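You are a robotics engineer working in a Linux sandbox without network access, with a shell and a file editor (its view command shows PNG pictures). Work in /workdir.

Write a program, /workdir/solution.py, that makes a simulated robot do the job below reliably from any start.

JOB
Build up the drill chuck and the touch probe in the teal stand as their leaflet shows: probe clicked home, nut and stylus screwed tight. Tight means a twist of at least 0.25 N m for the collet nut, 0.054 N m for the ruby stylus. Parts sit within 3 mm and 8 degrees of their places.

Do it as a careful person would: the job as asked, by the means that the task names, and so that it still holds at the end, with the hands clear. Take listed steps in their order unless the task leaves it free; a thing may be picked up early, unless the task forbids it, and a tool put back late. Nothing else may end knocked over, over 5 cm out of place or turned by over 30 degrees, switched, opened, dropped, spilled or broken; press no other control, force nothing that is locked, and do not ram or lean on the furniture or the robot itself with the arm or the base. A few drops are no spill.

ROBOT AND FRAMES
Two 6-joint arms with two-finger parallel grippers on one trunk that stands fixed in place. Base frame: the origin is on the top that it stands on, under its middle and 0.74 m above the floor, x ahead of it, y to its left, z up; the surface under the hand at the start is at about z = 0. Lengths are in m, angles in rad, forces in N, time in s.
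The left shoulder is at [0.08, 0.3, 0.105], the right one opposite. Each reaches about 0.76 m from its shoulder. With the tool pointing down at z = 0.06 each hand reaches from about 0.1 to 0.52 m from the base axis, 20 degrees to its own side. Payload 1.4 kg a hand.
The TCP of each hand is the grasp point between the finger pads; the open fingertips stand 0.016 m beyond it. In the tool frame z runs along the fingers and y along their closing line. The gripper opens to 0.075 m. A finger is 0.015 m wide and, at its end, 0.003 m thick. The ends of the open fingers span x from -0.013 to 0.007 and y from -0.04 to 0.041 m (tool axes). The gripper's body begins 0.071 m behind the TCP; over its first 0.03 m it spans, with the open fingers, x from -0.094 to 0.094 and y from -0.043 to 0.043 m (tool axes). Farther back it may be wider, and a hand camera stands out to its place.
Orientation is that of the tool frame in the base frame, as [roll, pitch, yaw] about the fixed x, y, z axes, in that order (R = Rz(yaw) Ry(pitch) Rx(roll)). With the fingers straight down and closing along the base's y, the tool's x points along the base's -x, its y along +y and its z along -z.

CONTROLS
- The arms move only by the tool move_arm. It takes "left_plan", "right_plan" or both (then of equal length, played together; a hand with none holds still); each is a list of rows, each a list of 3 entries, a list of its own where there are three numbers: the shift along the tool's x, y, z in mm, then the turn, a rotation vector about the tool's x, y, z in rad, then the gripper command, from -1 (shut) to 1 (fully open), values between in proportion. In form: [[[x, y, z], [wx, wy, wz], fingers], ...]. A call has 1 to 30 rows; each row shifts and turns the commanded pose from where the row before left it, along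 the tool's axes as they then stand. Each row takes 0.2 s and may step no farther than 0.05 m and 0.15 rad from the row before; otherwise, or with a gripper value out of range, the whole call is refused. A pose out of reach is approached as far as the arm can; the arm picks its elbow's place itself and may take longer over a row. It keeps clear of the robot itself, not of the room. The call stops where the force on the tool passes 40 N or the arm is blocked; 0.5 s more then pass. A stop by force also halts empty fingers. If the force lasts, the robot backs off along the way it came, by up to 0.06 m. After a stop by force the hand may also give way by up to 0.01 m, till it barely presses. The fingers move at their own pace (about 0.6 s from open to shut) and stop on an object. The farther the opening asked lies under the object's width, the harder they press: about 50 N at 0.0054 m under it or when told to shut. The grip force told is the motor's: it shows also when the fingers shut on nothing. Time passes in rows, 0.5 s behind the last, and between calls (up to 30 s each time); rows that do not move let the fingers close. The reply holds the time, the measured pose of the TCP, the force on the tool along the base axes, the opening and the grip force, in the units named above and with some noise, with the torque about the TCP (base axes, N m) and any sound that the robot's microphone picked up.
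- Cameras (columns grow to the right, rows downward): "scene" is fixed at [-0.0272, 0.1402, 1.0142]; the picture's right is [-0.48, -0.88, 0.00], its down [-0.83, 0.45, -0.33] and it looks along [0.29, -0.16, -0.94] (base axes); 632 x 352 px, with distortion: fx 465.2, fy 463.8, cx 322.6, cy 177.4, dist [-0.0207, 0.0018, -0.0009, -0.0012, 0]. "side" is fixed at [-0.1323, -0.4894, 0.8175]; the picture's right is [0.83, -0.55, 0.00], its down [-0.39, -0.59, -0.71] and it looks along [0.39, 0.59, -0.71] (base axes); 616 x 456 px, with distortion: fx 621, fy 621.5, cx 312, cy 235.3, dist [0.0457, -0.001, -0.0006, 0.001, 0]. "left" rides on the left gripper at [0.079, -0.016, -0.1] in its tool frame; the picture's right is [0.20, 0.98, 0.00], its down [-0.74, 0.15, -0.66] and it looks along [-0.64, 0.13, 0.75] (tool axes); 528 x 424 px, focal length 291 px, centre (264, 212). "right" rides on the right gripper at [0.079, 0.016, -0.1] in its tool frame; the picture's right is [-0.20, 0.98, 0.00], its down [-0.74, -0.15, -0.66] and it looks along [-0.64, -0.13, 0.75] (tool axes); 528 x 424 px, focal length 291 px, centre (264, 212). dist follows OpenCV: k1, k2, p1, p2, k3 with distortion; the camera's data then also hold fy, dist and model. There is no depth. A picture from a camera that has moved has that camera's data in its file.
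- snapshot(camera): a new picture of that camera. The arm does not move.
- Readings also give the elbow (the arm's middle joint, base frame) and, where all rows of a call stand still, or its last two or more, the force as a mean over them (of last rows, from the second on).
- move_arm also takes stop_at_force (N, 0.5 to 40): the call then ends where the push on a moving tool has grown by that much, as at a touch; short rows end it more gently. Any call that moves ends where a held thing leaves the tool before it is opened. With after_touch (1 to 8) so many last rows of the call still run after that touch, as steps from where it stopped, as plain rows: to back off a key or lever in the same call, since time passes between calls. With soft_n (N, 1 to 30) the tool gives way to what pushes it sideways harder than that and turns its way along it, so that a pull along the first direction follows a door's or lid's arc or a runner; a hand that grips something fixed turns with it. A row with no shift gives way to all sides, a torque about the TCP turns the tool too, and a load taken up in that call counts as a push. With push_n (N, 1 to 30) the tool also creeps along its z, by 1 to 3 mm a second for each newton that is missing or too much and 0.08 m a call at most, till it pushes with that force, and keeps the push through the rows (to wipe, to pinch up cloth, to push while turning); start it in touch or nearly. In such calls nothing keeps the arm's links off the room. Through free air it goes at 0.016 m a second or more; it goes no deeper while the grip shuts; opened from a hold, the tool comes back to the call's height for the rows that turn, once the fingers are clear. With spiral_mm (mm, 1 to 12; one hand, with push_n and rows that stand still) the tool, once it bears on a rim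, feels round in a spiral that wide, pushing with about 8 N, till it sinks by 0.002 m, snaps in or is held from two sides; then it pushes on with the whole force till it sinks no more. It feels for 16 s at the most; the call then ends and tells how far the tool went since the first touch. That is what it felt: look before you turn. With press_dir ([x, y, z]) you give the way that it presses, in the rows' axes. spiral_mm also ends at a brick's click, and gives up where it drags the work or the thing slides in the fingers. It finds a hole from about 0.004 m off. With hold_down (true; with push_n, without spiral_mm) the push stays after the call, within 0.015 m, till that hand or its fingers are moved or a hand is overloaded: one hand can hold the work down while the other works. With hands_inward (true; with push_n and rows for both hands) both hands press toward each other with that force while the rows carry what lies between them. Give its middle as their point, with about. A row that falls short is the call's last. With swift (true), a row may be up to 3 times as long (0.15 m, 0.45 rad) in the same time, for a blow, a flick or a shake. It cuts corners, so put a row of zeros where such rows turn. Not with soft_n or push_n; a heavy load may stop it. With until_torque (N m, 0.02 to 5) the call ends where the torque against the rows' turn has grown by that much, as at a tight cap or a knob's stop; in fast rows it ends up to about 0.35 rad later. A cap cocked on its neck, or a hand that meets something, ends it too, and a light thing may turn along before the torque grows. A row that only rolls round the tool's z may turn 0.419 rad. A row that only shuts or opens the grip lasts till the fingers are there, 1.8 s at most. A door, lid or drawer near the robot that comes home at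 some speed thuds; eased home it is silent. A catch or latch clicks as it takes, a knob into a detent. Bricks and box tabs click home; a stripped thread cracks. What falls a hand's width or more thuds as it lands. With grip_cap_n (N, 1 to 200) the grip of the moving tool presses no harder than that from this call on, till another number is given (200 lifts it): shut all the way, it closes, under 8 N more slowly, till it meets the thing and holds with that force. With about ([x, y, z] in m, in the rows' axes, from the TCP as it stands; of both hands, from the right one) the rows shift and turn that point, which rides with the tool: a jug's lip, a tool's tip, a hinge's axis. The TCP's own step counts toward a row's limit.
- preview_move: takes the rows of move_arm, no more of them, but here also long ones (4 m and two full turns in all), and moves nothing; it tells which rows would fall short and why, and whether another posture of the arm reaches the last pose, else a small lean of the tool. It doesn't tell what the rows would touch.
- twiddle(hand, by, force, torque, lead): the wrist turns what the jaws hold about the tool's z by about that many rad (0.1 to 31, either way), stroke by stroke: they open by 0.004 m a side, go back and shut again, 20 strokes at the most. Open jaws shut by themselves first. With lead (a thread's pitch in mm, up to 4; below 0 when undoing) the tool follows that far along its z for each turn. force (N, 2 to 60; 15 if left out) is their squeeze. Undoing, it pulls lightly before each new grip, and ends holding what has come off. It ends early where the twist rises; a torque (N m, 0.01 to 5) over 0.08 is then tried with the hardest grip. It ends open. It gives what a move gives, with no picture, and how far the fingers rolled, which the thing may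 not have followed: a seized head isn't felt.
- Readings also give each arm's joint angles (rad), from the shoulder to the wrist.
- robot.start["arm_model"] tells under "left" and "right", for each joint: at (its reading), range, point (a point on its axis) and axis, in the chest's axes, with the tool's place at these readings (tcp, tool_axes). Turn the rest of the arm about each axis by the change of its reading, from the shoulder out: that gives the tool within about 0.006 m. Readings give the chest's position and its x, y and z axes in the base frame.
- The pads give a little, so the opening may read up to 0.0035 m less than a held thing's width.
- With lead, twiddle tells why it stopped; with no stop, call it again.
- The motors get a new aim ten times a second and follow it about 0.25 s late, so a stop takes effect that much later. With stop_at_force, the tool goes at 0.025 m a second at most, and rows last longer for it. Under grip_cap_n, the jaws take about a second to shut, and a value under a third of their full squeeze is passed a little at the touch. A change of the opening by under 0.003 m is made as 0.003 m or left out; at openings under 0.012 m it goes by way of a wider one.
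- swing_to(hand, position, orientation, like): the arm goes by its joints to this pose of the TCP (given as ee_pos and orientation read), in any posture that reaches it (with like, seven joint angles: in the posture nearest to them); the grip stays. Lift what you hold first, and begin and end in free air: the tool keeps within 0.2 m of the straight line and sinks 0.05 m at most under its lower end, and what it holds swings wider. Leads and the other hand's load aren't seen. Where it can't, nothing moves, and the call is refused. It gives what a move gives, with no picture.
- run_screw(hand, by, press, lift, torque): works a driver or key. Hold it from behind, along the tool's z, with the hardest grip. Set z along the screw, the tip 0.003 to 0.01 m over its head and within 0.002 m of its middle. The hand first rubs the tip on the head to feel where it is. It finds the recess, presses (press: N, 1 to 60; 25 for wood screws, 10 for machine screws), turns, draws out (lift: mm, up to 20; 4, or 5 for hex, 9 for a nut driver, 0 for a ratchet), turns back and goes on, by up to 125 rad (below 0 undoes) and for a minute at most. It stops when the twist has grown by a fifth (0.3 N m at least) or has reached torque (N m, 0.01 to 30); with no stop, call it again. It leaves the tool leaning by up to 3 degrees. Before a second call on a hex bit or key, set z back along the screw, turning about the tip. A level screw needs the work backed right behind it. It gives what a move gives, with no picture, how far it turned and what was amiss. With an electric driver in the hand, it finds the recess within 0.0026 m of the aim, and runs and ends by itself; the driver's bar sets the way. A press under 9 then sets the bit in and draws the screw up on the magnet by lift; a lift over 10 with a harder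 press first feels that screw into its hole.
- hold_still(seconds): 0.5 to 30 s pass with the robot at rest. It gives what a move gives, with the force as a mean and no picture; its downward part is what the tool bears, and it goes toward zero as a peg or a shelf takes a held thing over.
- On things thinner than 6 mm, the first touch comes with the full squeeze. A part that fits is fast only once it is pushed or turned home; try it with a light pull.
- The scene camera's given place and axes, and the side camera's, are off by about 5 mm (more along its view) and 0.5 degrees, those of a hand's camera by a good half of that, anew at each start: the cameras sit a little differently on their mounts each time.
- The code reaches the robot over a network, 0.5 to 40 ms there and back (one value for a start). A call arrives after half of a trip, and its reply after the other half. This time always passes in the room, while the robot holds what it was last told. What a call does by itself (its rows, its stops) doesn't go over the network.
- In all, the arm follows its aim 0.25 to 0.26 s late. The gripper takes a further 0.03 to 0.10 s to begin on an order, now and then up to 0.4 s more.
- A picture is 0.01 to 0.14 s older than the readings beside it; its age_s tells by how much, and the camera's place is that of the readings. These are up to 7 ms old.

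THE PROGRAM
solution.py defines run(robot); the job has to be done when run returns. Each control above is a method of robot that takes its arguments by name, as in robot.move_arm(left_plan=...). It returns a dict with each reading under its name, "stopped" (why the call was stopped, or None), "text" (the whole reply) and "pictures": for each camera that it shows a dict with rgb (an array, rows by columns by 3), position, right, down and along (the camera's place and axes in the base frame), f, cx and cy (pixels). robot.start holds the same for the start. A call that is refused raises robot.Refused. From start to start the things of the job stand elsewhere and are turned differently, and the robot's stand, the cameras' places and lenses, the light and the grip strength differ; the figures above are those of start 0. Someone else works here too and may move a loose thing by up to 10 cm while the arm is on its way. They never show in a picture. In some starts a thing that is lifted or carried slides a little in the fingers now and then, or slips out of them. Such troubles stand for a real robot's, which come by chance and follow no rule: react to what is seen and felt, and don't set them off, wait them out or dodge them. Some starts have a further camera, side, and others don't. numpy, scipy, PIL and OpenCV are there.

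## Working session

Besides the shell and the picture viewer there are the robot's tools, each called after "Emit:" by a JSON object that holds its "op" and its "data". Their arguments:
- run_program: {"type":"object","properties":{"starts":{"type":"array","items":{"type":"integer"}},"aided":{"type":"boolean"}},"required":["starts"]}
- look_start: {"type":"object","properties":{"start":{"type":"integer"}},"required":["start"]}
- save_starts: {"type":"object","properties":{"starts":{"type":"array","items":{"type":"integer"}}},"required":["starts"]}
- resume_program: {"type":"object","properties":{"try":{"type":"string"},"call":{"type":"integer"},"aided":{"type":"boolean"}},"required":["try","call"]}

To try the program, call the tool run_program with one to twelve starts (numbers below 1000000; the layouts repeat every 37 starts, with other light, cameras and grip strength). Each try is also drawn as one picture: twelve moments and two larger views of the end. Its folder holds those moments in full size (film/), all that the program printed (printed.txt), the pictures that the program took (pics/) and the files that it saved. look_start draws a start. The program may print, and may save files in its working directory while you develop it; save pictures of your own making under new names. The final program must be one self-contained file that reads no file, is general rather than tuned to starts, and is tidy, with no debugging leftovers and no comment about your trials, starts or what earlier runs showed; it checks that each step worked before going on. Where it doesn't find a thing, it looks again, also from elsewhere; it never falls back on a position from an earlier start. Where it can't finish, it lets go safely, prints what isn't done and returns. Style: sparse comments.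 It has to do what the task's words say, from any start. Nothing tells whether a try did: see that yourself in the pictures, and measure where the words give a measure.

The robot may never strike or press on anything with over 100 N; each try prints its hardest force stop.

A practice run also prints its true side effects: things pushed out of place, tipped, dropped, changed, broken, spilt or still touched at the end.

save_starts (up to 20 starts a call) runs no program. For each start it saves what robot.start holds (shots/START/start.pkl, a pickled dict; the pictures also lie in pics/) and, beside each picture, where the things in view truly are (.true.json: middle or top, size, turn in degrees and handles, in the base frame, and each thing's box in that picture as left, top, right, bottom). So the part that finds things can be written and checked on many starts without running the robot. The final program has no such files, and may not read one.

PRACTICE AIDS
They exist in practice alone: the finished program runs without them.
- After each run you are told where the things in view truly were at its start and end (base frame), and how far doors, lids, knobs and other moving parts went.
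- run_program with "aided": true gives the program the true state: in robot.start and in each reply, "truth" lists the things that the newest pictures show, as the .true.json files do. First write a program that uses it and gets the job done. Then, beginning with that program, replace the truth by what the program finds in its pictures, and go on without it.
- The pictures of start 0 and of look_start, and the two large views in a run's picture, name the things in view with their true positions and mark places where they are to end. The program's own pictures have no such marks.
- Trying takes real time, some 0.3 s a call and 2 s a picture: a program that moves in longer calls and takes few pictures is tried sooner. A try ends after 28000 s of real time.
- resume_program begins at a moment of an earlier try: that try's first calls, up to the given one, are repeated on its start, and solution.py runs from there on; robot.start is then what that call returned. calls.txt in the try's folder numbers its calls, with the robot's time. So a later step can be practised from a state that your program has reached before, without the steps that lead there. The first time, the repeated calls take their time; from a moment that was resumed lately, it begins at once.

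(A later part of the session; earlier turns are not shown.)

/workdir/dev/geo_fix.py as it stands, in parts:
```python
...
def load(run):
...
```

```bash
cd /workdir; sed -n '/===== probe/,$p' runs/027_start19/dev.txt | grep -v " low \|  hold\|  host\|    fit" | cut -c1-170 | sed 's/mine-true.*//' | awk '/stylus true/{printf "   %s\n",$0;next}{print}' | cut -c1-130 | head -150
```

```text
===== probe 1130.5 776 1129
state before_probe clock 1130.5
  take probe right at 19.0 lean 80.0 room 4.0 True 0.86 [  0.6   0.3  -0.7   6.7 -10.   -6.8]
  at tcp [-152.6  -66.8   25.3] miss [ 0.2  0.  -0.3 -0.8  1.4  1.1] lag [-10.   11.7   2.1 -10.8   4.7  10.2] [ 2.3  0.2 -3.9] F 
  shut tcp [-153.   -67.5   24.4] miss [ 0.7  0.8  0.6 -0.8 -2.   0.1] lag [-8.5 12.2 -3.2 -6.9  1.8  7.3] [ 2.5  1.  -3. ] F [-0.
  sight 2 0.86 [ -1.3  -1.   -1.   -2.5 -10.6   0. ]
    probe true [ -1.  -48.5 155. ] 1 11.0 
  sight 1 0.91 [-1.   0.1 -0.2 -1.5 -1.6  0. ]
    probe true [  0.  -46.5 146. ] 0 11.0 
  hover tcp [ -2.2 -49.2 146.2] miss [ 0.4 -0.4 -0.1  1.6 -1.2  0.5] lag [ -5.9  11.5  -1.3 -16.5   3.4   1.3] [2.2 1.2 0.5] F [ 0
  height 131.7
  sight 2 0.81 [-1.9 -0.5 -0.9  2.3 -4.1 -0. ]
    probe true [  0.  -46.5 156. ] 1 11.0 
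  sight 1 0.88 [ 0.1  0.  -0.3  0.5 -1.5  0. ]
    probe true [  1.  -47.5 147. ] 0 11.0 
  hover tcp [ -2.  -50.4 146.3] miss [-0.2  0.2 -0.1  0.   1.5 -1.8] lag [ -6.9  13.1   1.7 -13.2   5.4  -1.8] [ 1.8  0.7 -2. ] F 
  height 126.8
   press 3 [ -1.3 -47.5 124.9] [1.1 0.5] [1.5 0.9 3. ] None False
       {'name': 'touch probe', 'centre': [0.257, -0.027, 0.141], 'size': [0.04, 0.04, 0.057], 'yaw': 11.0, 'tilt': 0, 'foot_top_z'
   press 6 [ -2.  -47.4 122.4] [7.5 9.2] [3.2 4.7 2.8] None False
       {'name': 'touch probe', 'centre': [0.257, -0.028, 0.138], 'size': [0.04, 0.04, 0.057], 'yaw': 11.0, 'tilt': 1, 'foot_top_z'
   press 10 [ -2.6 -47.2 120.7] [ 9.5 12.6] [5.4 4.8 5.7] None False
       {'name': 'touch probe', 'centre': [0.257, -0.027, 0.137], 'size': [0.04, 0.04, 0.057], 'yaw': 11.0, 'tilt': 1, 'foot_top_z'
   press 14 [ -2.9 -47.  119.9] [15.7 12.4] [5.3 7.2 7.9] None False
       {'name': 'touch probe', 'centre': [0.257, -0.028, 0.137], 'size': [0.04, 0.04, 0.057], 'yaw': 11.0, 'tilt': 1, 'foot_top_z'
   press 18 [ -0.2 -44.1 125.7] [  8.8 -18.3] [-1.5 -4.8  3.1] stopped in row 3 (right hand): the arm was blocked; the commanded p
       {'name': 'touch probe', 'centre': [0.258, -0.026, 0.136], 'size': [0.04, 0.04, 0.057], 'yaw': 11.0, 'tilt': 1, 'foot_top_z'
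   press 22 [ -0.7 -44.4 123.4] [ 10.3 -22.1] [-1.  -3.1  2.7] stopped in row 7 (right hand): the arm was blocked; the commanded p
       {'name': 'touch probe', 'centre': [0.258, -0.027, 0.133], 'size': [0.04, 0.04, 0.057], 'yaw': 8.0, 'tilt': 2, 'foot_top_z':
   press 26 [ -1.3 -43.9 124.4] [  5.5 -20.4] [-2.2 -3.9  3.5] stopped in row 7 (right hand): the arm was blocked; the commanded p
       {'name': 'touch probe', 'centre': [0.257, -0.027, 0.133], 'size': [0.04, 0.04, 0.057], 'yaw': 7.0, 'tilt': 2, 'foot_top_z':
   press 30 [ -1.2 -44.  125.8] [ -0.4 -25.5] [-2.2 -4.5  3. ] stopped in row 7 (right hand): the arm was blocked; the commanded p
       {'name': 'touch probe', 'centre': [0.257, -0.027, 0.133], 'size': [0.04, 0.04, 0.057], 'yaw': 7.0, 'tilt': 2, 'foot_top_z':
   press 35 [ -0.8 -43.4 127.4] [ -7.  -38.7] [-1.7 -4.8  1.1] stopped in row 8 (right hand): the arm was blocked; the commanded p
       {'name': 'touch probe', 'centre': [0.257, -0.027, 0.133], 'size': [0.04, 0.04, 0.057], 'yaw': 7.0, 'tilt': 2, 'foot_top_z':
  standing 1 [(np.float64(0.89), np.float64(116.3)), (np.float64(0.89), np.float64(116.3))] [ -0.5 -47.9 116.3] [-12.8 -15.7]
    probe true [  0.  -47.5 132. ] 2 7.0 
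===== stylus 1262.5 890 1318
state before_stylus clock 1262.5
  take stylus right at 8.0 lean -35.0 room 5.0 True 0.75 [ 0.7 -0.1 -0.1 -1.2 -0.4  0. ]
  at tcp [   1.9 -207.5   40.4] miss [-0.4 -0.7  0.1 -0.5 -3.7 -2.4] lag [ -7.4  -9.5  -6.2  -9.7   5.4 -17.8] [1.7 2.1 1.6] F [0.
  shut tcp [   1.8 -207.8   40.5] miss [-0.3 -0.4  0.   1.  -3.6 -0.9] lag [ -6.6 -10.6  -5.4 -11.7   5.9 -15.5] [1.7 2.5 1.5] F [
  sight 3 0.82 [-1.2  1.  -0.2 -3.6 13.   0. ]
       stylus true [ -1.  -46.5 205. ] 1 -48.0 
  sight 2 0.76 [ 0.1 -0.1 -0.   1.4  9.8  0.1]
       stylus true [ -1.  -48.5 197. ] 0 -48.0 
  hover tcp [ -4.2 -47.7 188.3] miss [-0.4 -0.1  0.7 -0.1 -2.7  0.1] lag [-10.1 -21.4  -0.6  -8.6  -2.8  -1.2] [ 3.  -2.4  7.2] F 
  height 164.9
  standing 2 [(np.float64(0.83), np.float64(164.9)), (np.float64(0.81), np.float64(165.0))] [ -1.5 -46.  164.9] [ -4.3 -13.7]
       stylus true [ -2.  -47.5 189. ] 1 -48.0 
  turner right lean 34.0 span 110.0
   stroke 110.0 None [-0.62  0.02] 14.5 []
       stylus true [  0.  -47.5 189. ] 0 -156.0 
   stroke 220.0 None [-0.87  0.05] 13.4 []
       stylus true [  0.  -46.5 188. ] 0 92.0 
   stroke 330.0 None [-0.25  0.05] 14.5 []
       stylus true [  0.  -47.5 188. ] 0 -17.0 
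   stroke 440.0 None [-0.53  0.03] 13.4 []
       stylus true [  0.  -47.5 188. ] 0 -132.0 
   stroke 549.0 None [-0.22  0.06] 14.3 []
       stylus true [  0.  -47.5 188. ] 0 121.0 
   stroke 659.0 None [-0.76  0.06] 13.6 []
       stylus true [  0.  -47.5 187. ] 0 7.0 
   stroke 769.0 None [-0.74  0.09] 13.6 []
       stylus true [  0.  -47.5 187. ] 0 -91.0 
   stroke 879.0 None [-0.63  0.08] 14.3 []
       stylus true [  0.  -47.5 187. ] 0 161.0 
   stroke 989.0 None [-0.49  0.07] 13.6 []
       stylus true [  0.  -47.5 187. ] 0 46.0 
   stroke 1098.0 None [-0.45  0.09] 13.2 []
       stylus true [  0.  -47.5 187. ] 0 -42.0 
   stroke 1208.0 None [-0.37 -0.08] 12.8 []
       stylus true [  0.  -47.5 187. ] 0 -50.0 
   stroke 1317.0 None [-0.3  -0.02] 6.4 []
       stylus true [  3.  -47.5 187. ] 2 -49.0 
   stroke 1427.0 None [0.4  0.09] 13.9 []
       stylus true [  1.  -48.5 187. ] 1 -53.0 
   stroke 1536.0 stopped in row 22 (right hand): the held thing left the tool; the commanded pose is now the measured one [-0.    
       stylus true [  3.  -48.5 187. ] 2 -53.0 
   stroke 1645.0 None [0.6  0.08] 14.3 []
       stylus true [  0.  -47.5 187. ] 0 -68.0 
   stroke 1755.0 None [0.75 0.14] 13.6 []
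       stylus true [  0.  -47.5 187. ] 0 -90.0 
   stroke 1865.0 None [1.21 0.09] 13.4 []
       stylus true [  0.  -47.5 187. ] 0 -90.0 
   stroke 1974.0 None [0.71 0.1 ] 13.6 []
       stylus true [  0.  -47.5 187. ] 0 -92.0 
   stroke 2084.0 None [0.71 0.11] 13.6 []
       stylus true [  0.  -47.5 187. ] 0 -92.0 
   stroke 2193.0 None [0.69 0.04] 13.4 []
       stylus true [  0.  -47.5 187. ] 0 -92.0 
   stroke 2303.0 None [0.52 0.03] 13.6 []
       stylus true [  0.  -47.5 187. ] 0 -111.0 
   stroke 2402.0 stopped in row 21 (right hand): the held thing left the tool; the commanded pose is now the measured one [-0.   -
      more [0.1  0.08]
      more [-0.11  0.04]
      more [0.14 0.04]
      more [0.45 0.05]
       stylus true [  3.  -47.5 187. ] 2 -111.0 
   stroke 2512.0 None [0.43 0.02] 14.3 []
       stylus true [  0.  -47.5 187. ] 0 -114.0 
   stroke 2621.0 None [0.68 0.14] 14.3 []
       stylus true [  0.  -47.5 187. ] 0 -114.0 
   stroke 2731.0 None [1.16 0.15] 14.3 []
       stylus true [  0.  -47.5 187. ] 0 -114.0 
   stroke 2840.0 None [0.87 0.11] 14.1 []
       stylus true [  0.  -47.5 187. ] 0 -114.0 
   stroke 2927.0 stopped in row 18 (right hand): the held thing left the tool; the commanded pose is now the measured one [-0.    
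      more [0.49 0.05]
      more [-0.1   0.05]
      more [0.11 0.06]
      more [0.11 0.1 ]
       stylus true [  3.  -47.5 187. ] 2 -114.0 
   stroke 3037.0 None [0.59 0.1 ] 14.3 []
       stylus true [  0.  -47.5 187. ] 0 -119.0 
   stroke 3146.0 None [0.2  0.04] 13.4 []
       stylus true [  0.  -47.5 187. ] 0 -135.0 
   stroke 3256.0 None [0.06 0.06] 13.6 []
       stylus true [  0.  -47.5 187. ] 0 -137.0 
   stroke 3365.0 None [-0.18  0.09] 13.0 []
       stylus true [  0.  -47.5 187. ] 0 -137.0 
   stroke 3475.0 None [0.22 0.05] 13.6 []
       stylus true [  0.  -47.5 187. ] 0 -137.0 
   stroke 3584.0 None [-0.08  0.06] 3.3 []
       stylus true [  2.  -47.5 187. ] 1 -136.0 
   stroke 3694.0 None [0.4  0.04] 13.9 []
       stylus true [  0.  -47.5 187. ] 0 -139.0 
  standing 1 [(np.float64(0.77), np.float64(161.9)), (np.float64(0.74), np.float64(161.0))] [ -0.6 -47.8 161.9] [ 1.6 -1.7]
       stylus true [  0.  -47.5 187. ] 0 -139.0 
END 1981.1 1305 2460
```

```bash
cd /workdir; cat > dev/h.py <<'E'
import pickle,sys,glob,numpy as np
for d in sorted(glob.glob('runs/%s*'%sys.argv[1])):
    L=pickle.load(open(d+'/log.pkl','rb'));print(d)
    print('  ',[(i,round(r['clock']),l[7:]) for i,(n,k,r) in enumerate(L) for l in r.get('text','').split('\n') if 'heard' in l and 'clock' in r])
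    if len(sys.argv)>2:
        out=[]
        for i,(n,k,r) in enumerate(L):
            t={x['name']:x for x in r.get('truth') or []}
            if n=='snapshot' and sys.argv[2] in t and t[sys.argv[2]]['centre'][2]>.125 and sys.argv[3] in t: out.append('%d/%d'%(t[sys.argv[2]]['yaw'],t[sys.argv[3]]['yaw']))
        print('  ',*out)
E
python dev/h.py 027 'ruby stylus' 'touch probe'; for s in 4 7; do grep -E "press|take probe" runs/027_start$s/dev.txt | cut -c1-130; done
```

```text
runs/027_start19
   [(877, 1251, 'snap')]
   -49/8 -48/8 -48/8 -48/8 -48/8 -48/8 -48/8 -48/8 -156/8 92/7 -17/7 -132/7 121/7 7/7 -91/6 161/6 46/6 -42/6 -50/6 -49/7 -53/2 -53/3 -68/-13 -90/-34 -90/-35 -92/-36 -92/-36 -92/-36 -111/-55 -111/-55 -114/-58 -114/-58 -114/-58 -114/-59 -114/-58 -119/-63 -135/-80 -137/-81 -137/-81 -137/-81 -136/-80 -139/-83 -139/-83 -139/-83
runs/027_start4
   [(762, 1065, 'snap')]
   -59/131 -59/131 -59/131 -59/131 -59/131 -66/131 -66/131 -66/131 -179/131 59/131 -56/131 -179/131 59/131 -54/130 -179/130 59/130 -45/130 -58/130 -68/129 -68/129 -68/129 -68/129 -68/129 -68/129 -68/129 -68/129 -68/129 -68/129 -68/129 -69/129 -69/128 -69/128 -69/128 -68/129 -71/126 -71/126 -71/126 -71/126 -72/126 -72/126 -72/126
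runs/027_start7
   [(1156, 1376, 'snap')]
   -88/179 -88/179 -88/179 -88/179 -88/179 -88/180 -88/180 -88/180 151/178 31/178 -75/178 164/178 59/178 -63/178 -165/178 72/177 -43/177 -122/146 -122/146 -122/146 -122/145 -122/145 -122/145 -122/145 -122/145 -122/145 -122/145 -122/145 -122/145 -123/145 -123/145 -123/145 -123/144 -123/144 -123/144 -123/144 -123/144 -123/144 -123/144 -123/144 -123/144
  take probe left at 19.0 lean -90.0 room 1.0 True 0.74 [ 0.5  0.6 -0.6  6.7 13.6  5.9]
  take probe left at 19.0 lean 58.0 room 4.7 False 0.78 [-0.2 -1.4  0.5 14.3 -6.3 15.3]
   press 3 [ -0.9 -47.8 124.7] [-6.3  1.3] [ 0.8 -2.7  2.2] None False
   press 6 [ -1.  -48.1 122.5] [-5.8  3.2] [ 1.4 -2.7  5.4] None False
   press 10 [ -1.6 -48.8 121.1] [-0.7  2.5] [ 2.9 -1.7  7.8] None False
   press 14 [ -2.4 -48.  119.9] [ 2.2 -1.7] [ 3.1 -0.4 10.1] None False
   press 18 [ -2.5 -48.6 119. ] [ 3.1 -6.2] [ 2.2 -3.1 12.8] None False
   press 22 [ -2.6 -48.1 115.3] [17.5 -9.6] [ 3.1 -4.3 14.3] None False
   press 26 [ -4.3 -47.9 110.8] [ 26.7 -18.8] [ 5.2 -5.9 17. ] None False
   press 30 [  1.5 -51.7 122.3] [-3. 19.] [-1.3  2.5  2.5] stopped in row 2 (left hand): the arm was blocked; the commanded pose i
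   press 35 [ -5.2 -49.9 109.3] [ 27.7 -14.2] [ 3.3 -4.4 37.2] None False
  take probe left at 19.0 lean 90.0 room 3.3 False 0.83 [ -1.8  -0.5  -0.   -1.1   0.4 -10.2]
   press 3 [ -1.3 -47.5 124.8] [-4.3 11.3] [ 0.9 -2.5  2.7] None False
   press 6 [ -1.7 -48.8 121.5] [-1.2 -3. ] [ 0.7 -0.2 -0.2] None False
   press 10 [ -1.8 -49.  120.2] [ -1.1 -12.4] [ 1.9 -2.4  6.7] None False
   press 14 [ -1.9 -49.6 118.3] [  1.4 -18.1] [ 0.4 -0.6 11.3] None False
   press 18 [ -2.3 -50.2 113.7] [  2.9 -38.6] [ 1.9 -3.4 11.8] None False
   press 22 [ -2.5 -49.8 111.2] [  4.4 -42.5] [ 1.5 -3.4 14.7] None False
   press 26 [ -3.  -50.4 109.4] [  6.6 -43.3] [ 1.1 -4.2 19.2] None False
   press 30 [ -3.5 -52.  105.4] [  9.4 -45.7] [-0.5 -1.4 21. ] None False
   press 35 [ -4.8 -54.  103.8] [ 11.9 -42.1] [ 3.6 -5.9 24.3] None False
```

```bash
cd /workdir && ls && wc -l src/*.py && cat build.sh && cat src/k_job.py
```

```text
__pycache__
build.sh
dev
pics
runs
shots
solution.py
src
start0
tmp
  175 src/a_geom.py
  195 src/b_model.py
  174 src/c_view.py
  182 src/d_arm.py
  252 src/e_cell.py
  110 src/f_survey.py
  207 src/g_find.py
  140 src/h_grasp.py
  146 src/i_handle.py
  176 src/j_build.py
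  120 src/k_job.py
 1877 total
#!/bin/bash
cd /workdir
if [ -n "$1" ]; then cat src/[a-z]_*.py dev/harness.py dev/$1.py > solution.py; else cat src/[a-z]_*.py | grep -v '#D$' > solution.py; fi
python -m py_compile solution.py && wc -l solution.py


# ---------------------------------------------------------------- the job

def press_home(cell, arm):
    part = arm.load
    arm.relax()
    cell.heard = ""
    for force in (3, 6, 10, 14, 18, 22, 26, 30, 35):
        arm.push = np.r_[-force * Z, np.cross(carry(part.T, np.array([part.z[0] * Z]))[0] - arm.tool[:3, 3], -force * Z)]
        arm.follow([arm.aim] * 2)
        say('   press', force, mm(part.T[:3, 3]), mm(part.T[:2, 2]), arm.force, cell.robot.last['stopped'], 'click' in cell.heard)  #D
        cell.picture(cell.other(arm).name); say('      ', cell.robot.truth.get('touch probe'))  #D
        if "click" in cell.heard:
            break


def screw_tight(cell, part):
    turner, turned, tight = Turner(cell, part), 0, 0
    squeeze, push, limit = {"nut": (35, 2, 0.4), "stylus": (12, 1, 0.15)}[part.name]
    while turned < 10 * 2 * PI and tight < 4:
        turner.grip(squeeze)
        angle, stopped = turner.turn(turner.span, push, until_torque=limit)
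        turned += angle
        say('   stroke', np.degrees(turned).round(), stopped, np.round(turner.twist(), 2), mm(turner.arm.opening), [l for l in cell.robot.last['text'].split('\n') if 'heard' in l])  #D
        if stopped:
            for _ in range(4):
                if not turner.spent():
                    turner.turn(0.03, 0)
                    say('      more', np.round(turner.twist(), 2))  #D
                    if min(turner.twist()) > limit * 1.4:
                        tight += 1
                        break
        turner.release()
        cell.picture(turner.arm.name); check(cell, cell.robot.truth, [part.name])  #D
        turner.height = max(turner.seat.home, turner.height - angle / 2 / PI * {"nut": 0.0015, "stylus": 0.0007}[part.name])
    turner.leave()


def finish(cell, part):
    """Makes a part that stands on its seat fast there, and sees that it is home."""
    home = Seat(cell, part).home
    height = standing_height(cell, part)
    if part.name in ("chuck", "shank") and height > home + 0.004:
        turn_onto_keys(cell, part)
        height = standing_height(cell, part)
    if part.name in ("nut", "stylus"):
        screw_tight(cell, part)
        height = standing_height(cell, part)
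    if height > home + 0.004:
        raise Trouble(f"the {part.name} isn't home")
    part.T = frame([*part.T[:2, 3], home], Z)


def free_hands(cell):
    """Puts down what a hand holds, and takes the open hands out from among the things."""
    for arm in cell.arms:
        arm.push = np.zeros(6)
        if part := arm.load:
            seat = Seat(cell, part)
            if norm(part.T[:2, 3] - seat.at(0)[:2, 3]) < 0.01 and part.T[2, 3] < seat.mouth + HOVER:
                arm.shift((seat.mouth + HOVER - part.T[2, 3]) * Z, 0.03)
            if not put_down(cell, arm, *resting_places(cell, part)):
                lower(arm, pose(-part.T[2, 3] * Z) @ part.T, 0, [0.03])
                let_go(cell, arm)
        elif arm.grasp and cell.clearance(arm, arm.q) < 0.02:
            let_go(cell, arm)


def build_in(cell, part):
    seat = Seat(cell, part)
    for attempt in range(8):
        try:
            if attempt:
                free_hands(cell)
            if attempt or part.T is None:
                search(cell, part, None if part.T is None else part.T[:3, 3])
            if not seat.holds_part():
                arm = fetch(cell, part, 0.002 * attempt)
                insert(cell, arm)
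                if part.name == "probe":
                    press_home(cell, arm)
                let_go(cell, arm)
            return finish(cell, part)
        except (Trouble, cell.robot.Refused) as trouble:
            say('TROUBLE', part.name, cell.robot.last['clock'], trouble); print('T:', trouble)  #D
            reason = trouble
    raise Trouble(reason)


def get_to_know(cell):
    views = find_place(cell)
    for counts in ((7, 7), (3, 3)):
        views = views + survey(cell, counts)
        fit_leaflets(cell, views)
        for part in sorted(cell.loose, key=lambda part: -part.mass):
            if part.T is None:
                locate(cell, part, views, first=known_places(cell, part))
        if all(part.T is not None for part in cell.loose):
            break
    cell.floor = 0
    check(cell, cell.robot.truth)  #D


def run(robot):
    cell = Cell(robot)
    try:
        get_to_know(cell)
        while cell.loose:
            say('=====', cell.loose[0].name, robot.last['clock'], len(robot.log) - 1, round(time.time() - T0)); dump(cell, 'before_' + cell.loose[0].name)  #D
            build_in(cell, cell.loose[0])
            cell.loose.pop(0)
    except (Trouble, robot.Refused) as trouble:
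        print(f"Stopped because {trouble}. Not built in: {', '.join(part.name for part in cell.loose)}.")
    try:
        free_hands(cell)
        for arm in cell.arms:
            rest(cell, arm)
    except (Trouble, robot.Refused) as trouble:
        print(f"The hands are not clear: {trouble}.")
```

```bash
cd /workdir && cat src/j_build.py
```

```text
# ---------------------------------------------------------------- putting a part on its seat

def sight_in(cell, arm, host, views, shift, turn):
    """Measures the load, and what is to take it, in placed pictures."""
    part = arm.load
    if host:
        thought = host.T
        share = refit(cell, host, views, spread_in(host.T, 0.0004, 0.004))
        say('  host', round(share, 2), mm(gap(thought, host.T)))  #D
        if share < 0.5:
            host.T = thought
    thought = part.T
    share = refit(cell, part, views, spread_in(part.T, shift, turn))
    say('  sight', len(views), round(share, 2), mm(gap(thought, part.T))); check(cell, cell.robot.truth, [part.name])  #D
    for i, v in enumerate(views): keep(v, 'sight_%s%d' % (part.name, i), cell, [part] + [host] * bool(host))  #D
    if share > 0.5:
        arm.load_pose = inv(arm.tool) @ part.T
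    part.T = arm.tool @ arm.load_pose
    return share > 0.5


def insert(cell, arm):
    """Brings the load over its seat and lowers it in, while the other hand's camera watches."""
    part, watcher = arm.load, cell.other(arm)
    seat = Seat(cell, part)

    def hover(above, within):
        arm.settle(seat.at(seat.mouth + above, roll) @ inv(arm.load_pose), within)

    room = seat.room(arm, inv(arm.load_pose), arm.grasp.opening)
    away = np.abs(arm.solve(seat.at(seat.mouth, ROLLS) @ inv(arm.load_pose), roughly=True) - arm.q).max(1)
    for i in np.argsort(0.0004 * np.nan_to_num(away, nan=9) - spread_out(room, 3))[:4]:
        roll = ROLLS[i]
        if room[i] > -0.002 and cell.travel(arm, arm.solve(seat.at(seat.mouth + HOVER, roll) @ inv(arm.load_pose)), 0.7):
            break
    else:
        raise Trouble(f"there is no way to the {part.name}'s seat")
    for _ in range(4):
        hover(HOVER, 0.002)
        views = [view for view in [check_hold(cell, arm)] if view.placed]
        foot = carry(part.T, grid([-0.005, 0.005], [-0.005, 0.005], part.z[0] + np.array([0.002 - HOVER, 0.002, 0.02])))
        for _ in range(2):
            views += filter(None, [cell.observe(watcher, foot, views, without=(part, seat.host))])
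        if not sight_in(cell, arm, seat.host, views, 0.0025, 0.04) and not sight_in(cell, arm, seat.host, views, 0.005, 0.12):
            continue
        hover(0.006, 0.001)
        hover(0.003, 0.0005)
        sight_in(cell, arm, seat.host, [view for view in (cell.look(arm), cell.look(watcher, 0)) if view.placed], 0.0008, 0.01)
        hover(0.002, 0.0004)
        st(arm, '  hover', seat.at(seat.mouth + 0.002, roll) @ inv(arm.load_pose))  #D
        height = lower(arm, seat.at(seat.release, roll), seat.snug, [seat.mouth, seat.snug, seat.release])
        say('  height', mm(height))  #D
        if height < seat.inside:
            return
        arm.relax()
        arm.bearing = 1.0
        arm.shift((seat.mouth + 0.004 - height) * Z, 0.03)
    raise Trouble(f"the {part.name} doesn't go in")


def standing_height(cell, part):
    """Looks how high a part stands on its seat."""
    seat, views = Seat(cell, part), []
    top = seat.at(seat.home + part.z[-1])
    spots = carry(top, grid([-1, 1], [-1, 1], [0]) * (part.r[-1] + 0.002))
    for look in range(3):
        for arm in cell.arms:
            view = cell.observe(arm, spots, views, without=(part,)) if look else cell.look(arm, 0.5 * (not views))
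            views += [view] if view and view.placed else []
        fits = []
        for height in (seat.home, seat.release + 0.004):
            part.T = seat.at(height)
            fits.append((refit(cell, part, views, spread_in(part.T, [0.0006, 0.0006, 0.003], 0.015)), part.T))
        share, part.T = max(fits, key=lambda fit: fit[0])
        say('  standing', len(views), [(round(s, 2), mm(T[2, 3])) for s, T in fits], mm(part.T[:3, 3]), mm(part.T[:2, 2])); check(cell, cell.robot.truth, [part.name])  #D
        for i, v in enumerate(views): keep(v, 'stand_%s%d' % (part.name, i), cell, [part])  #D
        if share > 0.55:
            return part.T[2, 3]
    raise Trouble(f"the {part.name} isn't on its seat")


# ---------------------------------------------------------------- turning a part on its seat

TURN_GRIPS = {"chuck": (40, 8, 31.5, 10), "shank": (29, 10, 40, 10), "nut": (11, 8, 41, 10), "stylus": (8, 12, 14, 10),
              "probe": (24, 6, 40, 10)}


class Turner:
    """Takes a part that stands on its seat between the fingers, and turns it clockwise stroke by stroke."""

    def __init__(self, cell, part):
        self.part, self.seat, options = part, Seat(cell, part), []
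        self.height, self.roll = part.T[2, 3], 0.0
        for arm in cell.arms:
            for lean in np.radians([0, 10, 18, 26, 34, 42, 50]):
                grasp = Grasp(arm, TURN_GRIPS[part.name], lean)
                T = self.seat.at(self.height, ROLLS) @ grasp.hold
                poses = np.array([T, pose(-0.003 * Z) @ T, T @ pose(-0.04 * Z)])
                free = np.tile(room_along(cell, arm, poses, grasp.opening, (part,)) > 0.0005, 2)
                spans = (np.array([np.argmin(free[i:]) for i in range(len(ROLLS))]) - 1) * (ROLLS[1] - ROLLS[0])
                grasp.hold = spin(Z, ROLLS[spans.argmax()] + spans.max() / 2) @ grasp.hold
                options.append((min(spans.max(), 2.6), grasp))
        rest(cell, cell.arms[0])
        rest(cell, cell.arms[1])
        for self.span, self.grasp in sorted(options, key=lambda option: 1.5 * option[1].lean - option[0])[:6]:
            self.arm = arm = self.grasp.arm
            arm.grip(self.grasp.opening)
            if self.span > 0.4 and cell.travel(arm, arm.solve(self.at(0.0) @ pose(-0.04 * Z))):
                break
        else:
            raise Trouble(f"the hands can't get at the {part.name}")
        say('  turner', arm.name, 'lean', np.degrees(self.grasp.lean).round(), 'span', np.degrees(self.span).round())  #D
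        arm.grasp = self.grasp
        cell.look(arm)
        for back in (0.02, 0.008, 0):
            arm.move(self.at(0.0) @ pose(-back * Z), 0.04)
            arm.settle(self.at(0.0) @ pose(-back * Z), 0.0012, 3)

    def at(self, roll):
        return self.seat.at(self.height, roll) @ self.grasp.hold

    def grip(self, squeeze, roll=None):
        """Swings the open fingers back and closes them."""
        arm, roll = self.arm, self.span / 2 if roll is None else roll
        arm.through(self.at(np.linspace(self.roll, roll, int(abs(roll - self.roll) / 0.11) + 2)[1:]))
        arm.settle(self.at(roll), 0.0008, 4)
        arm.grip(0, grip_cap_n=squeeze)
        if not -0.004 < arm.opening - self.grasp.width < 0.003:
            raise Trouble(f"the fingers missed the {self.part.name}")
        arm.relax()
        self.roll = roll

    def turn(self, angle, push, **options):
        """Turns on, as far as the stroke goes, and pushes down meanwhile. Returns how far, and why it stopped if it did."""
        arm, axis, start = self.arm, self.seat.at(self.height), self.arm.tool
        angle = min(angle, self.roll + self.span / 2)
        arm.push = np.r_[-push * Z, np.cross(axis[:3, 3] - start[:3, 3], -push * Z)]
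        aims = axis @ spin(Z, np.linspace(0, -angle, int(angle / 0.09) + 2)[1:]) @ inv(axis) @ arm.frames(arm.aim)[-1]
        q = arm.solve(aims)
        stopped = arm.follow(q[slack(q) > -0.02], **options) if slack(q[0]) > -0.02 else None
        self.roll -= -gap(start, arm.tool)[5] if stopped else angle
        return -gap(start, arm.tool)[5], stopped

    def spent(self):
        return self.roll < 0.02 - self.span / 2

    def twist(self):
        """The twist on the part and the joints' friction, from the joints' lag and from the reading."""
        arm = self.arm
        wrench = np.linalg.solve(jacobian(arm.frames(arm.q)).T, STIFFNESS * (arm.aim - arm.q))
        lever = arm.tool[:3, 3] - self.seat.at(self.height)[:3, 3]
        return -(wrench[5] + np.cross(lever, wrench[:3])[2]), arm.torque[2]

    def release(self):
        self.arm.relax()
        self.arm.grip(self.grasp.opening)

    def leave(self):
        self.arm.through(self.at(np.linspace(self.roll, 0, int(abs(self.roll) / 0.11) + 2)[1:]))
        back_off(self.seat.cell, self.arm)


def turn_onto_keys(cell, part):
    """Turns a holder that stands on the socket's keys until its slots drop over them."""
    turner, turned, sunk = Turner(cell, part), 0, False
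    while turned < 1.2 * PI and not sunk:
        turner.grip(20)
        start = turner.arm.tool[2, 3]
        while not (turner.spent() or sunk):
            turned += max(turner.turn(0.45, 9)[0], 0.1)
            sunk = turner.arm.tool[2, 3] < start - 0.004
            say('    keys', np.degrees(turned).round(), mm(turner.arm.tool[2, 3] - start), np.round(turner.twist(), 2))  #D
        turner.release()
    turner.leave()
```

```bash
cd /workdir && cat src/d_arm.py
```

```text
# ---------------------------------------------------------------- one arm

# What sets the true arm apart from its readings, each with its usual value and its doubt.
USUAL, DOUBT = np.array(
    [(0, 0.015)] * 3 + [(0, 0.065), (0, 0.04), (0, 0.05)]  # joint zeros
    + [(0.004, 0.015), (0, 0.006), (0, 0.004), (0, 0.007), (-0.016, 0.01), (0, 0.001)]  # shift and turn of the whole reach
    + [(0.0009, 0.0004), (0.002, 0.0012), (0.007, 0.003), (0.009, 0.004)]  # flex per N m
    + [(0.0015, 0.002), (0.002, 0.0015), (-0.002, 0.001), (-0.001, 0.001)]  # play
    + [(0, 0.003)] * 3 + [(0, 0.005)] * 3  # the camera's mount
    + [(0, 0.006), (0, 0.006), (0, 0.006)]).T  # the shoulder's place and heading
STIFFNESS = np.array([80, 80, 80, 10, 10, 10])
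PICTURE_SCATTER = np.diag([4e-4] * 3 + [1.5e-3] * 3) ** 2


class Arm:
    """Joint angles q are always as read; poses are true ones, after calibration."""

    def __init__(self, cell, name):
        self.cell, self.name = cell, name
        self.side = k = 1 if name == "left" else -1
        self.shoulder = pose([0.06, 0.3 * k, 0.105])
        self.mount = frame([0.0787, -0.0163 * k, -0.1002], [-0.6429, 0.1332 * k, 0.7543], [0.2028 * k, 0.9792, 0])
        self.errors, self.doubt = USUAL.copy(), np.diag(DOUBT ** 2)
        self.sights = []
        self.bias = np.eye(4)
        self.q, self.play = None, np.zeros(6)
        self.load, self.load_pose, self.grasp, self.bearing = None, None, None, 1.0
        self.push = np.zeros(6)
        self.fingers = 1.0

    def read(self, reply):
        T = pose(reply[self.name + "_ee_pos"], Rotation.from_euler("xyz", reply[self.name + "_orientation"]).as_rotvec())
        q = joints_for(inv(self.shoulder) @ T)
        if self.q is None:
            self.aim = self.command = q
        else:
            self.play = np.clip(self.play + (q - self.q) / 0.002, -1, 1)
        self.q = q
        self.opening = reply[self.name + "_opening"]
        self.force = np.array(reply[self.name + "_contact_force"])
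        self.torque = np.array(reply[self.name + "_wrist_torque"])

    def strain(self, q):
        """How far each of the first twenty errors puts the joints off their readings."""
        frames, eye = chain(np.nan_to_num(q, nan=0.5)), np.eye(6)
        torque = weight_torque(frames, LINK_MASS) - 0.4 * self.effort(frames)
        J = jacobian(frames)
        reach = np.tile(eye, q.shape[:-1] + (1, 1))
        reach[..., :3, 3:] = np.cross(frames[-1][..., None, :3, 3], np.eye(3))
        reach = J.swapaxes(-1, -2) @ np.linalg.solve(J @ J.swapaxes(-1, -2) + 1e-4 * eye, reach)
        return np.concatenate([0 * J + eye, reach, (eye * torque[..., None])[..., 1:5],
                               (eye * np.tanh(10 * torque[..., None]))[..., [1, 4]], (0 * J + eye * self.play)[..., [0, 5]]], -1)

    def root(self, errors):
        return self.cell.robot_pose @ self.shoulder @ pose([*errors[26:28], 0], errors[28] * Z)

    def lens(self, errors=None):
        return nudge(self.mount, (self.errors if errors is None else errors)[20:26])

    def camera_model(self, q, strain, errors):
        return self.root(errors) @ chain(q + strain @ errors[:20])[-1] @ self.lens(errors)

    def camera_slopes(self, q, strain):
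        T = self.camera_model(q, strain, self.errors)
        return T, np.stack([gap(T, self.camera_model(q, strain, self.errors + e)) for e in 1e-5 * np.eye(len(DOUBT))], -1) / 1e-5

    def calibrate(self):
        q, strain, seen, information = map(np.array, zip(*self.sights))
        weight = information @ inv(np.eye(6) + PICTURE_SCATTER @ information)
        for _ in range(2):
            T, J = self.camera_slopes(q, strain)
            miss = gap(T, seen)
            w = weight
            for _ in range(3):
                self.doubt = inv(np.einsum("nia,nij,njb->ab", J, w, J, optimize=True) + np.diag(DOUBT ** -2))
                step = self.doubt @ (np.einsum("nia,nij,nj->a", J, w, miss, optimize=True) + (USUAL - self.errors) / DOUBT ** 2)
                rest = miss - J @ step
                w = weight / (1 + np.einsum("ni,nij,nj->n", rest, weight, rest) / 25)[:, None, None]
            self.errors = self.errors + step

    def frames(self, q):
        root = self.bias @ self.root(self.errors)
        return [root @ F for F in chain(q + self.strain(q) @ self.errors[:20])]

    @property
    def tool(self):
        return self.frames(self.q)[-1]

    def solve(self, T, roughly=False):
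        T = inv(self.bias @ self.root(self.errors)) @ T
        shifted = inv(pose(self.errors[6:9], self.errors[9:12])) @ T
        q = joints_for(shifted) - self.errors[:6]
        for _ in range(0 if roughly else 3):
            known = np.nan_to_num(q, nan=0.5)
            shifted = nudge(shifted, gap(chain(known + self.strain(known) @ self.errors[:20])[-1], T))
            q = joints_for(shifted) - self.errors[:6] + 0 * q
        return q

    def balls(self, q, opening=None):
        """The balls of the links, and those of the hand."""
        frames = self.frames(q)
        links = np.concatenate([moved_balls(frames[j], b) for j, b in LINK_BALLS.items()], -2)
        return links, moved_balls(frames[-1], hand_balls(self.opening if opening is None else opening, self.side))

    def effort(self, frames):
        """The joint torques that bear the load and make the push."""
        push = (self.push.reshape(2, 3) @ self.cell.robot_pose[:3, :3]).ravel()
        weights = [(6, self.bearing * self.load.mass, carry(self.load_pose, self.load.centre)[0])] if self.load else []
        return push @ jacobian(frames) - weight_torque(frames, weights)

    def follow(self, path, **options):
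        """Plays a list of joint aims, a row each. Returns why it stopped short, or None."""
        self.aim = path[-1]
        path = np.vstack([self.command, path + self.effort(chain(np.array(path))) / STIFFNESS])
        T = chain(path)[-1]
        steps = gap(T[:-1], T[1:])
        pieces = np.maximum(norm(steps[:, :3], axis=1) / 0.04, norm(steps[:, 3:], axis=1) / 0.12).astype(int) + 1
        path = np.vstack([np.linspace(a, b, n + 1)[1:] for a, b, n in zip(path, path[1:], pieces)]).clip(LOW - 0.02, HIGH + 0.02)
        for i in range(0, len(path), 30):
            commands = np.vstack([self.command, path[i:i + 30]])
            T = chain(commands)[-1]
            steps = inv(T[:-1]) @ T[1:]
            rows = [[(s[:3, 3] / MM).tolist(), w.tolist(), float(self.fingers)] for s, w in zip(steps, rotvec(steps))]
            self.command = commands[-1]
            reply = self.cell.ask("move_arm", **{self.name + "_plan": rows}, **options)
            if reply["stopped"] or "out of reach" in reply["text"]:
                self.aim = self.command = self.q
                return reply["stopped"] or "out of reach"
        return None

    def rows_through(self, corners, pace=1.0):
        """Joint aims along straight joint moves from the present aim, easing in and out."""
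        corners = np.vstack([self.aim, corners])
        fine = np.vstack([corners[:1]] + [np.linspace(a, b, 21)[1:] for a, b in zip(corners, corners[1:])])
        T = chain(fine)[-1]
        steps = gap(T[:-1], T[1:])
        length = np.maximum.reduce([norm(steps[:, :3], axis=1) / 0.03, norm(steps[:, 3:], axis=1) / 0.095,
                                    np.abs(np.diff(fine, axis=0)).max(1) / 0.12]) / pace
        length = np.r_[0, np.cumsum(length + 1e-9)]
        t = np.linspace(0, 1, int(length[-1]) + 2)[1:]
        at = length[-1] * (t - 0.4 * np.sin(2 * PI * t) / (2 * PI))
        return np.column_stack([np.interp(at, length, column) for column in fine.T])

    def through(self, poses, **options):
        """Leads the tool through these poses, a row each; the aim keeps its lead over the readings."""
        q = self.solve(np.concatenate([self.tool[None], poses]))
        if slack(q).min() < -0.025:
            raise Trouble(f"the {self.name} arm can't reach that far")
        return self.follow(self.aim + q[1:] - q[0], **options)

    def move(self, T, speed=0.08, **options):
        step = gap(self.tool, T)
        rows = int(max(norm(step[:3]), 0.15 * norm(step[3:])) / (0.2 * speed)) + 1
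        return self.through(glide(self.tool, T, rows), **options)

    def shift(self, by, speed=0.08, **options):
        return self.move(pose(by) @ self.tool, speed, **options)

    def settle(self, T, within=0.0007, tries=8):
        """Leads the aim on until the tool is at T."""
        for _ in range(tries):
            miss = gap(self.tool, T)
            if max(norm(miss[:3]), 0.06 * norm(miss[3:])) < within:
                break
            self.move(T)

    def grip(self, opening, **options):
        self.fingers = np.clip(2 * opening / FULL_OPEN - 1, -1, 1)
        self.follow([self.aim], **options)

    def relax(self):
        """Takes off whatever the arm presses or bears."""
        self.push, self.bearing = np.zeros(6), 0.0
        self.follow([self.q])

    def resync(self):
        """In free air, a lag beyond the joints' friction means that the command isn't where it is thought to be."""
        lag = self.aim - self.q
        excess = lag - lag.clip(-0.01, 0.01)
        self.aim, self.command = self.aim - excess, self.command - excess
```

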